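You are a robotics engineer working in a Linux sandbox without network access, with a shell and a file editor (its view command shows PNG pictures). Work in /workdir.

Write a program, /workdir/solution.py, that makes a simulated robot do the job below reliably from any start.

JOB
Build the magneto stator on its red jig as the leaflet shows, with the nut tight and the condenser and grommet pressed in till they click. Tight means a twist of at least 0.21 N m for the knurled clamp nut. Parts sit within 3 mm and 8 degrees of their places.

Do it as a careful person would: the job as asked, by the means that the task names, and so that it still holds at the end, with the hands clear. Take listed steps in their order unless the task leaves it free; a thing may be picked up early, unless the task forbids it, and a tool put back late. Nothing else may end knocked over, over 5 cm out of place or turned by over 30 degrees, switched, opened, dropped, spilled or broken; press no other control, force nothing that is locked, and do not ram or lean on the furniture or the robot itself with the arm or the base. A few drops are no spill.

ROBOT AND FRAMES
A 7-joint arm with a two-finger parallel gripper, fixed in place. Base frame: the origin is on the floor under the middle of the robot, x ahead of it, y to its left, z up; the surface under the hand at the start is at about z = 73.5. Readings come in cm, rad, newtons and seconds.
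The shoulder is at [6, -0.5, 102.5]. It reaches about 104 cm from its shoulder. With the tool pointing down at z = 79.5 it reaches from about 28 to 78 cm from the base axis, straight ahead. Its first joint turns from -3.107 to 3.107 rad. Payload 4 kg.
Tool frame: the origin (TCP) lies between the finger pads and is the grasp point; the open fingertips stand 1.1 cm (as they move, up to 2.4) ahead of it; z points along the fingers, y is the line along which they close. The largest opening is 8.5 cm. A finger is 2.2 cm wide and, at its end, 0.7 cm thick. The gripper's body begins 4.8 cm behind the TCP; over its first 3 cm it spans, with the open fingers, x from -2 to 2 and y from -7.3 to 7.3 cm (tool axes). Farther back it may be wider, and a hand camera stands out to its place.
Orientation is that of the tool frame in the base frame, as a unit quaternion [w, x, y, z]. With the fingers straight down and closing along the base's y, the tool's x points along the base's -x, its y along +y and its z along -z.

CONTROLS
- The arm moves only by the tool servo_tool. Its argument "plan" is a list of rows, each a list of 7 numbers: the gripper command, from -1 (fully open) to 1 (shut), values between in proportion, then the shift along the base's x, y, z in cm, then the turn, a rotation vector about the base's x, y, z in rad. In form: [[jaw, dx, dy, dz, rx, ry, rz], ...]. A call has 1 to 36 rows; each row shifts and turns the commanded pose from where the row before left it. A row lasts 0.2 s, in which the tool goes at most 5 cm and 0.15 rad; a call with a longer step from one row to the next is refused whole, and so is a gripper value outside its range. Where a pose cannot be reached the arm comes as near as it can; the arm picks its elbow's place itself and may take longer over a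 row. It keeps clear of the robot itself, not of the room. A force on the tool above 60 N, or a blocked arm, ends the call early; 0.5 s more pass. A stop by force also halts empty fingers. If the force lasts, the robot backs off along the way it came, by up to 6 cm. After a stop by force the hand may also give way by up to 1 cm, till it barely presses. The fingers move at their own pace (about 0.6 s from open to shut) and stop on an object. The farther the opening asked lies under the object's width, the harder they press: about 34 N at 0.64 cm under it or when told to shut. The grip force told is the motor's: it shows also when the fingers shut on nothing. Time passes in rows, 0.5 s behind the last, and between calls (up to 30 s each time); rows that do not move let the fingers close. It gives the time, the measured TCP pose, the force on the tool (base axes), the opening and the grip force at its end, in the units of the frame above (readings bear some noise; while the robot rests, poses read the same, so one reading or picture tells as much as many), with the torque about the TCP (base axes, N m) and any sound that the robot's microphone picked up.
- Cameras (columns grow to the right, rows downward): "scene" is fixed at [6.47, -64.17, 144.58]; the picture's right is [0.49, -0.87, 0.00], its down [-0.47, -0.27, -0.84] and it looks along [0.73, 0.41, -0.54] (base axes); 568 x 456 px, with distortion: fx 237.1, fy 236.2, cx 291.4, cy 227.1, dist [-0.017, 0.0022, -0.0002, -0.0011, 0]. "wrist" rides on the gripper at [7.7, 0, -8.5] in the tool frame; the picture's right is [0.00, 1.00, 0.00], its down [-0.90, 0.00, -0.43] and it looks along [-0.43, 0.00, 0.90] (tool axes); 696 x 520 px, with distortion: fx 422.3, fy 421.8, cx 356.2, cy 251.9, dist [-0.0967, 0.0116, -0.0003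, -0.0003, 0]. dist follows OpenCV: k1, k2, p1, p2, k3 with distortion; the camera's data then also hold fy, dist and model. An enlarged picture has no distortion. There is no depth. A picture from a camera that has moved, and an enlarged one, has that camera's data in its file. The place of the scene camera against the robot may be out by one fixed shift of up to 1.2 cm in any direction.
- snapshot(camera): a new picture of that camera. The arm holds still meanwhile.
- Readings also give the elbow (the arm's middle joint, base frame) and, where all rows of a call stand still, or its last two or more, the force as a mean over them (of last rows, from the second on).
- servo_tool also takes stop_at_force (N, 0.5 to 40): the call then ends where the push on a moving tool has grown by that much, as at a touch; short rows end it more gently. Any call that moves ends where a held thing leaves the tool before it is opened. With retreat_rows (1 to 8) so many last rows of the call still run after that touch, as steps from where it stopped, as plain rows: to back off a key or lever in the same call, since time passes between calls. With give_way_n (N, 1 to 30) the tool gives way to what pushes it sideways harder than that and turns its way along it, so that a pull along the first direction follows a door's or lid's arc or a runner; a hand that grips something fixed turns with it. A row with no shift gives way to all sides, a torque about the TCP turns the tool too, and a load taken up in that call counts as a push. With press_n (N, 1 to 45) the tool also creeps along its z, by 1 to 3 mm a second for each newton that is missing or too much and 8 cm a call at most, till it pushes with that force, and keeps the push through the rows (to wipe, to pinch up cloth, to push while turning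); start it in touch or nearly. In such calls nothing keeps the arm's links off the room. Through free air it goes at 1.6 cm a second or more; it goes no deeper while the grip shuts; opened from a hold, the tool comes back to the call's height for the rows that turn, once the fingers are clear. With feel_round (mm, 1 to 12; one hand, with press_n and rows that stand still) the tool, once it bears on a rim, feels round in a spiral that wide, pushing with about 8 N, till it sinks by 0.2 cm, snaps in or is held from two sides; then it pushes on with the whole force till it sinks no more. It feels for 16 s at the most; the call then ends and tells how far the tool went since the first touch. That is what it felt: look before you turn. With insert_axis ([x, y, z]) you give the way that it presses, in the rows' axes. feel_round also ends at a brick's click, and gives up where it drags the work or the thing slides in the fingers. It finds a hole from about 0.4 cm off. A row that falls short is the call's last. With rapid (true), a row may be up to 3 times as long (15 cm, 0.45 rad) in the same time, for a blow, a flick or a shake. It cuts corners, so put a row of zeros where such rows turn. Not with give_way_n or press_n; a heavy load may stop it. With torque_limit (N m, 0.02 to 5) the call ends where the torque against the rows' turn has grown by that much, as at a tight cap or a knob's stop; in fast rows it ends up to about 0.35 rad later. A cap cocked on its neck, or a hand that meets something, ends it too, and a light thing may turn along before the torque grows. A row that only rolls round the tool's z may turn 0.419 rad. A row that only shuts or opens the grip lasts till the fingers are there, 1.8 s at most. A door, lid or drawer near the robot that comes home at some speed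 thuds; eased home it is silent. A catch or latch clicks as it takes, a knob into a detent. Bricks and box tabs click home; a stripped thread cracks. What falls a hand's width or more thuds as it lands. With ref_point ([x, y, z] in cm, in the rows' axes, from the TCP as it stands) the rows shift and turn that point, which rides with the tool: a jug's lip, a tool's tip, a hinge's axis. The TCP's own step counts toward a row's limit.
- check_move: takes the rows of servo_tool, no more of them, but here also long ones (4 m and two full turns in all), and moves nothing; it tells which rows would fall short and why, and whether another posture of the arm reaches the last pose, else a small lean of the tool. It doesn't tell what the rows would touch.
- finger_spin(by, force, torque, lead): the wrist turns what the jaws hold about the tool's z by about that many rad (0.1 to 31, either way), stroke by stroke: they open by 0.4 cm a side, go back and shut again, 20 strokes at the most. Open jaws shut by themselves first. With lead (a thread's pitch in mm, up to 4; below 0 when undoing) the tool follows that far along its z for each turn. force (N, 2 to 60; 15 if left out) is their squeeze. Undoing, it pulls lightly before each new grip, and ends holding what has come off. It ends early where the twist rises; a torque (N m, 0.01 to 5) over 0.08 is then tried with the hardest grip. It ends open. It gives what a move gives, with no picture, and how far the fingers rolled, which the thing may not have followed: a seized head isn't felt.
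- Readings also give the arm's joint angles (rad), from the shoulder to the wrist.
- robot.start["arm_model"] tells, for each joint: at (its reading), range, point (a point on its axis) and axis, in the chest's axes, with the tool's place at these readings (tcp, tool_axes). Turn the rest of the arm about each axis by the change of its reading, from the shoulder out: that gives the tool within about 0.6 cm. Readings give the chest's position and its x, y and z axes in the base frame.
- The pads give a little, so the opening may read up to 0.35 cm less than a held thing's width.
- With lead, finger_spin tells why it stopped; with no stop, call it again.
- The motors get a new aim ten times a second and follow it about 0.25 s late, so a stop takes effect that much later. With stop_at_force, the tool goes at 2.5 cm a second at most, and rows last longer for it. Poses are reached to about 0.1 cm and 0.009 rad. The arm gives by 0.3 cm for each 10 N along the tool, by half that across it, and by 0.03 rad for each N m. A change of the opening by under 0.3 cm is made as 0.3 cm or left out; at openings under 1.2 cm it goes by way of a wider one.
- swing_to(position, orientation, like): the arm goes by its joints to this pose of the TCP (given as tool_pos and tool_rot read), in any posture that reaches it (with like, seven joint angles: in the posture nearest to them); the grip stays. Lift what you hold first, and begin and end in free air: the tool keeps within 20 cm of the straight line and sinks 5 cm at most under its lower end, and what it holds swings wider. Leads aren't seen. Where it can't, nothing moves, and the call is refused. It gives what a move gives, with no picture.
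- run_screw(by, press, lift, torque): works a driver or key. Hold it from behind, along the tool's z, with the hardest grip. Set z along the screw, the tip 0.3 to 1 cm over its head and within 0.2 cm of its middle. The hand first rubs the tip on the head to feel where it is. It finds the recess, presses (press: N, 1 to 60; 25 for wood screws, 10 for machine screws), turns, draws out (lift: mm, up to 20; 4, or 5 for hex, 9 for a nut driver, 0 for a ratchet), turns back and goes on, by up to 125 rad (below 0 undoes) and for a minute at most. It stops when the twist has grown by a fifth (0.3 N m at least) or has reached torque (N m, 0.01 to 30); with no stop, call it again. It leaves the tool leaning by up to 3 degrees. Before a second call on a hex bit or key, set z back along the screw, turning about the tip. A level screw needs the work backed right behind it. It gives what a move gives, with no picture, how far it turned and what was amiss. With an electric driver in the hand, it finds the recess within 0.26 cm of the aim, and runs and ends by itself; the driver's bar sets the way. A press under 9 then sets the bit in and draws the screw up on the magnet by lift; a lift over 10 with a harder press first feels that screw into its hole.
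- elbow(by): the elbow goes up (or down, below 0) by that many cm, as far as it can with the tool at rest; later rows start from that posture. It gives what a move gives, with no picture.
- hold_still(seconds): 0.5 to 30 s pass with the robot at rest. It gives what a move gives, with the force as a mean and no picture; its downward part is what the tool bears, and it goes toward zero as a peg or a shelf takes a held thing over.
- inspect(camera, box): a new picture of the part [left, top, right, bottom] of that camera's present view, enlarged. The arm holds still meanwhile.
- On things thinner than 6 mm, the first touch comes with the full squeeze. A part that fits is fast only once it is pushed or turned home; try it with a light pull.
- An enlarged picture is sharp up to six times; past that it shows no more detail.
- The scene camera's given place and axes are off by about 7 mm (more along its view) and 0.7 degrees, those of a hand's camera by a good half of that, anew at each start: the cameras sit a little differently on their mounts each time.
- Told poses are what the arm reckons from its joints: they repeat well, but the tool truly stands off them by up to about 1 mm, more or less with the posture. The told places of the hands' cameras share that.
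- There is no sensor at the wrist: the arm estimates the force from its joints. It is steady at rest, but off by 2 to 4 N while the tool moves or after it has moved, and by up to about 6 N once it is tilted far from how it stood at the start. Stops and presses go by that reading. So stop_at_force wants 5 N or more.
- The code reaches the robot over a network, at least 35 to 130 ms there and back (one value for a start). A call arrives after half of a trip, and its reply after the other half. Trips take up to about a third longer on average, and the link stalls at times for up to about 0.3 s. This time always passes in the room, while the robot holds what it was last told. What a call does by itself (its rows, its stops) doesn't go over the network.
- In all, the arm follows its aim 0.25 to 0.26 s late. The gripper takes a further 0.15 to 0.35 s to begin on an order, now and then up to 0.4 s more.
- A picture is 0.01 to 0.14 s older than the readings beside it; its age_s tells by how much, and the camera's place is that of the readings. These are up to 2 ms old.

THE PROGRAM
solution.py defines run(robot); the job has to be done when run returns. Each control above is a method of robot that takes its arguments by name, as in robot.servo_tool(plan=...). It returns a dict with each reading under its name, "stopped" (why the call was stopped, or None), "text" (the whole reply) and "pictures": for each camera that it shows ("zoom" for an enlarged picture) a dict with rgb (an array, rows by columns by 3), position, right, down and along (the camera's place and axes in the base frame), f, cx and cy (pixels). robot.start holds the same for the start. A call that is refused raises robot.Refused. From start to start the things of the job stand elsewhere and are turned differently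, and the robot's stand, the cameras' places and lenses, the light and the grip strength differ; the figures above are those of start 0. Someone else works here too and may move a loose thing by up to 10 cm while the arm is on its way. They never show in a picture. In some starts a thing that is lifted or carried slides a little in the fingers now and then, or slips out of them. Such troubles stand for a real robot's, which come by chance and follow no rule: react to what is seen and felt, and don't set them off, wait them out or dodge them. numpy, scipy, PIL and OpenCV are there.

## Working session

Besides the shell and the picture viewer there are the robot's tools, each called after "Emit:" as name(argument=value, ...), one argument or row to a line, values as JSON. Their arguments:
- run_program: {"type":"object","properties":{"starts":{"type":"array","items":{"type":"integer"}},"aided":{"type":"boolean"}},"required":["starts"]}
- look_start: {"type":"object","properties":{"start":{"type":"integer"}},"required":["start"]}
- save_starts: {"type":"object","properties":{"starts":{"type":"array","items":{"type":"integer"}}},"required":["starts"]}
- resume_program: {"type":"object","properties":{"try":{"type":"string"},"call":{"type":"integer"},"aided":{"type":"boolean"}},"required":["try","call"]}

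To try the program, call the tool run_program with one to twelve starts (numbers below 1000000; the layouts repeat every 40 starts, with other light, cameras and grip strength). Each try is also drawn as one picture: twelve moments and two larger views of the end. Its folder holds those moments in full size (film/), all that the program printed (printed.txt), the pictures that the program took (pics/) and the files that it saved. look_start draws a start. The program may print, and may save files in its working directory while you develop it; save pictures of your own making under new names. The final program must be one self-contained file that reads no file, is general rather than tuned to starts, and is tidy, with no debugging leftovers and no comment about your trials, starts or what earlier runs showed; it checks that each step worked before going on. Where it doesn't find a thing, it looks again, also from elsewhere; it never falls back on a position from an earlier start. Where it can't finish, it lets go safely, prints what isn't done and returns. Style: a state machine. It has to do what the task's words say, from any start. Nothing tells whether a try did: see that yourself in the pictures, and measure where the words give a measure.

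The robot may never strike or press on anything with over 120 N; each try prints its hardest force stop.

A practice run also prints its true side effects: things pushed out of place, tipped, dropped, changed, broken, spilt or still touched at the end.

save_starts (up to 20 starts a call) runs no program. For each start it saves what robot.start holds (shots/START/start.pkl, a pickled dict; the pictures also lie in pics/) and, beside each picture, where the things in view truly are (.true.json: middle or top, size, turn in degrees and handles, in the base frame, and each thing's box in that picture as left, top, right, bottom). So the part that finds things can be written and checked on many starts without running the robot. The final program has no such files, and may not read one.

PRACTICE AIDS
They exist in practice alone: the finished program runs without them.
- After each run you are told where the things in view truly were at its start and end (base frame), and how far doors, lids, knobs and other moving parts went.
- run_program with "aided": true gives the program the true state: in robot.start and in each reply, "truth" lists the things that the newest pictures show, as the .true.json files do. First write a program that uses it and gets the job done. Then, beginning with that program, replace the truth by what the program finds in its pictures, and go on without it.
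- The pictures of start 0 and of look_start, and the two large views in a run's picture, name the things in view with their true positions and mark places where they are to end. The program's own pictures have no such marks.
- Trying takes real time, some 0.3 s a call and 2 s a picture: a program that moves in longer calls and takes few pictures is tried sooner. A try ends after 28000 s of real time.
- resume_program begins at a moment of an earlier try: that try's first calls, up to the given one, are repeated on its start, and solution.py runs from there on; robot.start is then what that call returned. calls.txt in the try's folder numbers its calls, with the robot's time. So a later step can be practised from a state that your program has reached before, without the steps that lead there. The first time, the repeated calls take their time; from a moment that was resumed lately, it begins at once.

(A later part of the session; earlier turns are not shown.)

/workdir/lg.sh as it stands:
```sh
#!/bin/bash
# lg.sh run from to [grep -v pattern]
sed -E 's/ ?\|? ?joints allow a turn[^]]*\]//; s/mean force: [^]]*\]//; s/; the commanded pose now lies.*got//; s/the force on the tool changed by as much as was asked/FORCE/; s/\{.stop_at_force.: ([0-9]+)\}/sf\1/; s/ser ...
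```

Emit:
run_program(
  starts=[41,43,45,73,76,71,77,74],
)

```text
start 41: the program ran to its end; ended at 1559 s after 818 calls; force stops 0; side effects: none; picture: runs/026_start41/film.png
truly, at the start (base frame, cm): stator back plate middle [65.0, 30.5, 75.1], turned -90.0 degrees; six pole core middle [45.4, 24.2, 75.3], turned 29.0 degrees; thick clamp washer middle [51.5, 34.5, 75.5], turned -90.0 degrees; green charge coil middle [44.2, -11.2, 74.3], turned -97.0 degrees; white locking peg middle [59.5, -1.4, 75.6], turned 16.0 degrees; copper lighting coil middle [41.3, -6.8, 74.6], turned -36.0 degrees; white locking peg middle [43.4, 11.5, 74.6], turned -128.0 degrees; copper lighting coil middle [47.7, -23.8, 75.6], turned 65.0 degrees; white locking peg middle [55.0, 14.7, 75.6], turned -67.0 degrees; blue battery coil middle [54.1, -18.7, 75.6], turned 167.0 degrees; white locking peg middle [73.8, -16.2, 74.6], turned -109.0 degrees; copper lighting coil middle [57.0, -12.5, 75.6], turned -90.0 degrees; white locking peg middle [50.7, -16.6, 75.6], turned 69.0 degrees; copper lighting coil middle [72.1, -26.6, 74.6], turned 49.0 degrees; white locking peg middle [60.7, -23.5, 75.6], turned -5.0 degrees; black pulse pickup middle [72.7, 16.7, 75.3], turned 50.0 degrees
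truly, at the end (base frame, cm): stator back plate middle [58.0, 7.0, 78.3], turned -90.0 degrees; six pole core middle [58.0, 7.0, 79.9], turned -30.0 degrees; thick clamp washer middle [58.0, 7.1, 81.1], turned -120.0 degrees; green charge coil middle [58.0, 3.6, 79.4], turned -90.0 degrees; white locking peg middle [62.3, 9.5, 79.8], turned 119.0 degrees; copper lighting coil middle [55.0, 8.7, 79.4], turned -30.0 degrees; white locking peg middle [58.0, 11.9, 79.8], turned -61.0 degrees; copper lighting coil middle [55.1, 5.3, 79.4], turned 30.0 degrees; white locking peg middle [62.3, 4.5, 79.8], turned 91.0 degrees; blue battery coil middle [58.0, 10.4, 79.4], turned -90.0 degrees; white locking peg middle [53.8, 4.6, 79.8], turned -30.0 degrees; copper lighting coil middle [61.0, 8.7, 79.4], turned -150.0 degrees; white locking peg middle [53.7, 9.5, 79.8], turned -116.0 degrees; copper lighting coil middle [60.9, 5.2, 79.4], turned 150.0 degrees; white locking peg middle [58.0, 2.1, 79.8], turned 73.0 degrees; black pulse pickup middle [64.1, 7.0, 78.8], turned -90.0 degrees
The stator is built.
filled 20 sim 1559 real 2459 cpu 176

start 43: the program ran to its end; ended at 1705 s after 900 calls; force stops 0; side effects: none; picture: runs/026_start43/film.png
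truly, at the start (base frame, cm): stator back plate middle [65.0, 20.5, 75.1], turned -90.0 degrees; six pole core middle [52.8, 11.0, 75.5], turned -90.0 degrees; thick clamp washer middle [51.5, 24.5, 75.5], turned -90.0 degrees; green charge coil middle [55.9, -14.5, 75.6], turned -5.0 degrees; white locking peg middle [49.6, -9.1, 75.6], turned 174.0 degrees; copper lighting coil middle [65.8, 2.2, 75.6], turned 5.0 degrees; white locking peg middle [62.2, -12.1, 75.6], turned 47.0 degrees; copper lighting coil middle [45.5, -35.5, 74.6], turned 71.0 degrees; blue battery coil middle [57.7, -34.5, 75.6], turned 82.0 degrees; white locking peg middle [71.2, -24.3, 75.6], turned 88.0 degrees; copper lighting coil middle [57.7, -25.2, 75.6], turned -173.0 degrees; white locking peg middle [65.2, -28.9, 75.6], turned -11.0 degrees; copper lighting coil middle [63.3, -37.9, 74.9], turned -5.0 degrees; white locking peg middle [50.0, -26.4, 75.6], turned 48.0 degrees; black pulse pickup middle [71.0, -9.9, 75.3], turned -25.0 degrees; yellow terminal block middle [72.8, 1.0, 75.4], turned -45.0 degrees
truly, at the end (base frame, cm): stator back plate middle [58.0, -3.0, 78.3], turned -90.0 degrees; six pole core middle [58.0, -3.0, 79.9], turned -90.0 degrees; thick clamp washer middle [58.0, -3.0, 81.1], turned -165.0 degrees; green charge coil middle [58.0, -6.4, 79.4], turned 90.0 degrees; white locking peg middle [58.0, 1.9, 79.8], turned 132.0 degrees; copper lighting coil middle [55.1, -1.3, 79.4], turned -30.0 degrees; white locking peg middle [62.3, -0.6, 79.8], turned -27.0 degrees; copper lighting coil middle [61.0, -4.7, 79.4], turned -30.0 degrees; white locking peg middle [53.8, -0.6, 79.8], turned 62.0 degrees; blue battery coil middle [58.0, 0.4, 79.4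], turned 90.0 degrees; white locking peg middle [53.8, -5.5, 79.8], turned 118.0 degrees; copper lighting coil middle [55.1, -4.8, 79.4], turned -150.0 degrees; white locking peg middle [58.1, -7.9, 79.8], turned -107.0 degrees; copper lighting coil middle [61.0, -1.2, 79.4], turned 30.0 degrees; white locking peg middle [62.3, -5.5, 79.8], turned 27.0 degrees; black pulse pickup middle [64.1, -3.0, 78.8], turned 90.0 degrees
The stator is built.
filled 20 sim 1704 real 2678 cpu 235

start 45: the program ran to its end; ended at 1569 s after 823 calls; force stops 0; side effects: none; picture: runs/026_start45/film.png
truly, at the start (base frame, cm): stator back plate middle [65.0, 20.5, 75.1], turned -90.0 degrees; six pole core middle [44.9, 10.9, 75.3], turned -103.0 degrees; thick clamp washer middle [51.5, 24.5, 75.5], turned -90.0 degrees; green charge coil middle [43.3, -13.4, 74.3], turned -173.0 degrees; white locking peg middle [59.5, 8.9, 75.6], turned -105.0 degrees; copper lighting coil middle [58.8, -21.5, 75.6], turned 65.0 degrees; white locking peg middle [42.8, -8.8, 74.6], turned 88.0 degrees; copper lighting coil middle [58.7, -28.0, 75.6], turned 136.0 degrees; white locking peg middle [67.3, -18.7, 75.6], turned -170.0 degrees; blue battery coil middle [58.6, -37.4, 74.6], turned 78.0 degrees; copper lighting coil middle [73.4, 1.5, 75.6], turned 139.0 degrees; white locking peg middle [73.2, -33.7, 75.6], turned -165.0 degrees; copper lighting coil middle [43.2, -24.4, 74.3], turned 27.0 degrees; white locking peg middle [59.9, -33.5, 75.6], turned 156.0 degrees; black pulse pickup middle [68.6, -5.7, 75.3], turned 12.0 degrees; yellow terminal block middle [71.1, -10.5, 75.4], turned 81.0 degrees
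truly, at the end (base frame, cm): stator back plate middle [58.0, -3.0, 78.3], turned -90.0 degrees; six pole core middle [58.0, -3.0, 79.9], turned -150.0 degrees; thick clamp washer middle [57.9, -2.9, 81.1], turned -114.0 degrees; green charge coil middle [57.9, -6.4, 79.4], turned -90.0 degrees; white locking peg middle [58.0, 1.9, 79.8], turned -6.0 degrees; copper lighting coil middle [55.0, -1.3, 79.4], turned 150.0 degrees; white locking peg middle [53.8, -0.5, 79.8], turned -87.0 degrees; copper lighting coil middle [55.0, -4.6, 79.4], turned -150.0 degrees; white locking peg middle [62.3, -0.5, 79.8], turned 169.0 degrees; blue battery coil middle [58.1, 0.5, 79.4], turned 90.0 degrees; white locking peg middle [62.3, -5.4, 79.8], turned -89.0 degrees; copper lighting coil middle [60.9, -1.2, 79.4], turned 30.0 degrees; white locking peg middle [58.0, -7.9, 79.8], turned -33.0 degrees; copper lighting coil middle [60.9, -4.7, 79.4], turned 150.0 degrees; white locking peg middle [53.7, -5.4, 79.8], turned 179.0 degrees; black pulse pickup middle [64.2, -3.0, 78.8], turned 90.0 degrees
The stator is built.
filled 20 sim 1569 real 2364 cpu 170

start 73: the program ran to its end; ended at 1627 s after 814 calls; force stops 0; side effects: none; picture: runs/026_start73/film.png
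truly, at the start (base frame, cm): stator back plate middle [67.5, -31.5, 75.1], turned -135.0 degrees; six pole core middle [50.1, -25.3, 75.5], turned 104.0 degrees; thick clamp washer middle [60.8, -19.1, 75.5], turned -135.0 degrees; green charge coil middle [34.9, -42.5, 75.6], turned -134.0 degrees; white locking peg middle [39.7, -49.8, 75.6], turned 65.0 degrees; copper lighting coil middle [36.7, -37.5, 75.6], turned 109.0 degrees; white locking peg middle [28.6, -40.0, 74.6], turned -160.0 degrees; copper lighting coil middle [22.5, -67.3, 74.6], turned 148.0 degrees; white locking peg middle [31.5, -52.1, 75.6], turned -168.0 degrees; blue battery coil middle [29.6, -70.6, 75.6], turned 103.0 degrees; white locking peg middle [35.2, -64.6, 75.6], turned -169.0 degrees; copper lighting coil middle [44.2, -70.4, 74.3], turned -36.0 degrees; white locking peg middle [19.2, -51.4, 74.6], turned -116.0 degrees; copper lighting coil middle [40.2, -74.1, 74.3], turned -2.0 degrees; white locking peg middle [17.7, -59.1, 75.6], turned -19.0 degrees; black pulse pickup middle [43.3, -62.1, 75.3], turned 69.0 degrees
truly, at the end (base frame, cm): stator back plate middle [46.0, -43.2, 78.3], turned -135.0 degrees; six pole core middle [46.0, -43.1, 79.9], turned 105.0 degrees; thick clamp washer middle [46.0, -43.1, 81.1], turned -31.0 degrees; green charge coil middle [43.6, -45.6, 79.4], turned -136.0 degrees; white locking peg middle [50.7, -44.4, 79.8], turned 150.0 degrees; copper lighting coil middle [42.7, -42.3, 79.4], turned 165.0 degrees; white locking peg middle [44.8, -38.4, 79.8], turned 14.0 degrees; copper lighting coil middle [46.8, -46.5, 79.4], turned -75.0 degrees; white locking peg middle [49.5, -39.7, 79.8], turned -99.0 degrees; blue battery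 coil middle [48.4, -40.8, 79.4], turned 45.0 degrees; white locking peg middle [47.2, -47.9, 79.8], turned -103.0 degrees; copper lighting coil middle [49.3, -44.0, 79.4], turned -15.0 degrees; white locking peg middle [42.5, -46.6, 79.8], turned -27.0 degrees; copper lighting coil middle [45.1, -39.8, 79.4], turned 105.0 degrees; white locking peg middle [41.3, -41.9, 79.8], turned -43.0 degrees; black pulse pickup middle [50.2, -47.5, 78.8], turned -135.0 degrees
The stator is built.
filled 20 sim 1627 real 2432 cpu 193

start 76: the program ran to its end; ended at 1523 s after 809 calls; force stops 0; side effects: none; picture: runs/026_start76/film.png
truly, at the start (base frame, cm): stator back plate middle [65.0, 30.5, 75.1], turned -90.0 degrees; six pole core middle [43.2, 21.2, 75.1], turned 109.0 degrees; thick clamp washer middle [51.5, 34.5, 75.5], turned -90.0 degrees; green charge coil middle [48.2, 1.5, 75.6], turned 73.0 degrees; white locking peg middle [53.4, -8.9, 75.6], turned 114.0 degrees; copper lighting coil middle [44.6, 8.0, 74.6], turned -162.0 degrees; white locking peg middle [49.8, -8.7, 75.6], turned -174.0 degrees; copper lighting coil middle [53.8, -15.3, 75.6], turned 74.0 degrees; blue battery coil middle [57.8, -21.3, 75.6], turned 86.0 degrees; copper lighting coil middle [73.1, -16.0, 75.6], turned -165.0 degrees; white locking peg middle [51.2, -23.3, 75.6], turned -122.0 degrees; copper lighting coil middle [45.3, -16.3, 75.1], turned 108.0 degrees; white locking peg middle [44.9, -21.2, 74.6], turned 130.0 degrees; black pulse pickup middle [73.4, 1.9, 75.3], turned -71.0 degrees; yellow terminal block middle [68.8, 10.4, 75.4], turned 149.0 degrees; knurled clamp nut middle [67.3, 15.8, 75.2], turned 110.0 degrees
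truly, at the end (base frame, cm): stator back plate middle [58.0, 7.0, 78.3], turned -90.0 degrees; six pole core middle [58.0, 7.0, 79.9], turned 90.0 degrees; thick clamp washer middle [58.1, 7.0, 81.1], turned -115.0 degrees; green charge coil middle [58.1, 3.6, 79.4], turned 90.0 degrees; white locking peg middle [53.8, 9.5, 79.8], turned -50.0 degrees; copper lighting coil middle [55.1, 8.7, 79.4], turned 150.0 degrees; white locking peg middle [53.8, 4.5, 79.8], turned 34.0 degrees; copper lighting coil middle [55.1, 5.2, 79.4], turned -148.0 degrees; white locking peg middle [62.3, 9.4, 79.8], turned -30.0 degrees; blue battery coil middle [58.0, 10.4, 79.4], turned 90.0 degrees; white locking peg middle [58.1, 11.9, 79.8], turned 137.0 degrees; copper lighting coil middle [61.0, 5.3, 79.4], turned -30.0 degrees; white locking peg middle [58.0, 2.1, 79.8], turned -153.0 degrees; copper lighting coil middle [61.0, 8.7, 79.4], turned -150.0 degrees; white locking peg middle [62.3, 4.5, 79.8], turned -61.0 degrees; black pulse pickup middle [64.1, 7.1, 78.8], turned 91.0 degrees
The stator is built.
filled 20 sim 1523 real 2236 cpu 206

start 71: the program ran to its end; ended at 4203 s after 1736 calls; force stops 0; side effects: mag coil5 is still touched; picture: runs/026_start71/film.png
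truly, at the start (base frame, cm): stator back plate middle [65.0, 30.5, 75.1], turned -90.0 degrees; six pole core middle [47.5, 23.8, 75.5], turned -61.0 degrees; thick clamp washer middle [51.5, 34.5, 75.5], turned -90.0 degrees; green charge coil middle [48.9, -3.1, 75.6], turned 33.0 degrees; white locking peg middle [58.7, -9.0, 75.6], turned -11.0 degrees; copper lighting coil middle [43.0, 5.3, 74.9], turned -70.0 degrees; white locking peg middle [42.5, 12.3, 74.6], turned -155.0 degrees; copper lighting coil middle [52.1, -22.1, 75.6], turned -145.0 degrees; white locking peg middle [65.8, -8.2, 75.6], turned -31.0 degrees; blue battery coil middle [68.9, -27.0, 74.6], turned 22.0 degrees; white locking peg middle [66.7, -12.6, 75.6], turned -111.0 degrees; copper lighting coil middle [57.0, -12.5, 75.6], turned -90.0 degrees; white locking peg middle [54.8, -27.0, 74.6], turned -20.0 degrees; copper lighting coil middle [76.1, -17.8, 74.3], turned -68.0 degrees; white locking peg middle [70.8, -21.1, 75.6], turned 1.0 degrees; black pulse pickup middle [70.7, 15.0, 75.3], turned 7.0 degrees
truly, at the end (base frame, cm): 
Stopped: too many tries at searching the stator. Not done: nut, blue coil, green coil, copper coil, copper coil, copper coil, copper coil, peg, peg, peg, peg, peg, peg, terminal block, pickup, grommet, condenser.
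Stopped: too many tries at picking it up. Not done: blue coil, green coil, copper coil, copper coil, copper coil, copper coil, peg, peg, peg, peg, peg, peg, terminal block, pickup, grommet, condenser.
Stopped: too many tries at picking it up. Not done: green coil, copper coil, copper coil, copper coil, copper coil, peg, peg, peg, peg, peg, peg, terminal block, pickup, grommet, condenser.
Stopped: too many tries at picking it up. Not done: copper coil, copper coil, copper coil, copper coil, peg, peg, peg, peg, peg, peg, terminal block, pickup, grommet, condenser.
RuntimeError('time cap')
filled 3 sim 4203 real 6547 cpu 1586

start 77: the program ran to its end; ended at 1601 s after 856 calls; force stops 0; side effects: none; picture: runs/026_start77/film.png
truly, at the start (base frame, cm): stator back plate middle [70.0, 30.5, 75.1], turned -90.0 degrees; six pole core middle [48.3, 23.6, 75.1], turned 49.0 degrees; thick clamp washer middle [56.5, 34.5, 75.5], turned -90.0 degrees; green charge coil middle [54.2, 1.8, 75.6], turned -55.0 degrees; white locking peg middle [52.1, -6.5, 75.6], turned -174.0 degrees; copper lighting coil middle [47.2, 7.5, 74.6], turned -130.0 degrees; white locking peg middle [70.9, -0.9, 75.6], turned 61.0 degrees; copper lighting coil middle [80.3, -21.2, 74.6], turned -79.0 degrees; white locking peg middle [52.7, 7.5, 75.6], turned -177.0 degrees; blue battery coil middle [49.7, -18.4, 74.6], turned 51.0 degrees; white locking peg middle [78.9, -8.3, 74.6], turned -163.0 degrees; copper lighting coil middle [78.4, -3.8, 75.6], turned 89.0 degrees; white locking peg middle [56.6, -20.4, 75.6], turned -8.0 degrees; copper lighting coil middle [66.8, -27.2, 74.6], turned 15.0 degrees; white locking peg middle [54.4, -16.3, 75.6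], turned -177.0 degrees; black pulse pickup middle [74.6, 13.3, 75.3], turned 65.0 degrees
truly, at the end (base frame, cm): stator back plate middle [63.0, 7.0, 78.3], turned -90.0 degrees; six pole core middle [63.0, 7.0, 79.9], turned 30.0 degrees; thick clamp washer middle [62.9, 7.0, 81.1], turned 135.0 degrees; green charge coil middle [63.0, 3.6, 79.4], turned -90.0 degrees; white locking peg middle [58.7, 9.5, 79.8], turned -1.0 degrees; copper lighting coil middle [60.0, 8.7, 79.4], turned 150.0 degrees; white locking peg middle [67.2, 9.5, 79.8], turned -112.0 degrees; copper lighting coil middle [65.9, 5.3, 79.4], turned -30.0 degrees; white locking peg middle [63.0, 11.9, 79.8], turned 177.0 degrees; blue battery coil middle [63.0, 10.4, 79.4], turned 90.0 degrees; white locking peg middle [67.2, 4.6, 79.8], turned -89.0 degrees; copper lighting coil middle [66.0, 8.7, 79.4], turned 30.0 degrees; white locking peg middle [63.0, 2.1, 79.8], turned -84.0 degrees; copper lighting coil middle [60.0, 5.3, 79.4], turned 30.0 degrees; white locking peg middle [58.7, 4.6, 79.8], turned -59.0 degrees; black pulse pickup middle [69.2, 7.0, 78.8], turned -90.0 degrees
The stator is built.
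filled 20 sim 1601 real 2308 cpu 191

start 74: the program ran to its end; ended at 1686 s after 921 calls; force stops 0; side effects: none; picture: runs/026_start74/film.png
truly, at the start (base frame, cm): stator back plate middle [65.0, 30.5, 75.1], turned -90.0 degrees; six pole core middle [42.5, 33.1, 75.1], turned -179.0 degrees; thick clamp washer middle [51.5, 34.5, 75.5], turned -90.0 degrees; green charge coil middle [48.9, 2.2, 75.6], turned -176.0 degrees; white locking peg middle [54.7, -4.7, 75.6], turned 126.0 degrees; copper lighting coil middle [43.1, 17.2, 74.6], turned -169.0 degrees; white locking peg middle [48.4, -10.7, 75.6], turned -41.0 degrees; copper lighting coil middle [44.7, -15.9, 74.3], turned 91.0 degrees; white locking peg middle [43.9, -8.1, 74.6], turned 62.0 degrees; blue battery coil middle [56.5, -18.9, 75.6], turned -86.0 degrees; white locking peg middle [72.4, -10.1, 75.6], turned -145.0 degrees; copper lighting coil middle [57.0, -15.2, 75.6], turned 69.0 degrees; white locking peg middle [63.5, -26.4, 74.6], turned 60.0 degrees; copper lighting coil middle [52.7, -27.0, 74.6], turned 144.0 degrees; white locking peg middle [47.1, -14.0, 75.6], turned -148.0 degrees; black pulse pickup middle [67.6, 6.1, 75.3], turned 148.0 degrees
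truly, at the end (base frame, cm): 
Stopped: too many tries at searching everywhere. Not done: copper coil, peg, peg, peg, peg, peg, peg, terminal block, pickup, grommet, condenser.
The stator is built.
filled 19 sim 1686 real 2377 cpu 229
```

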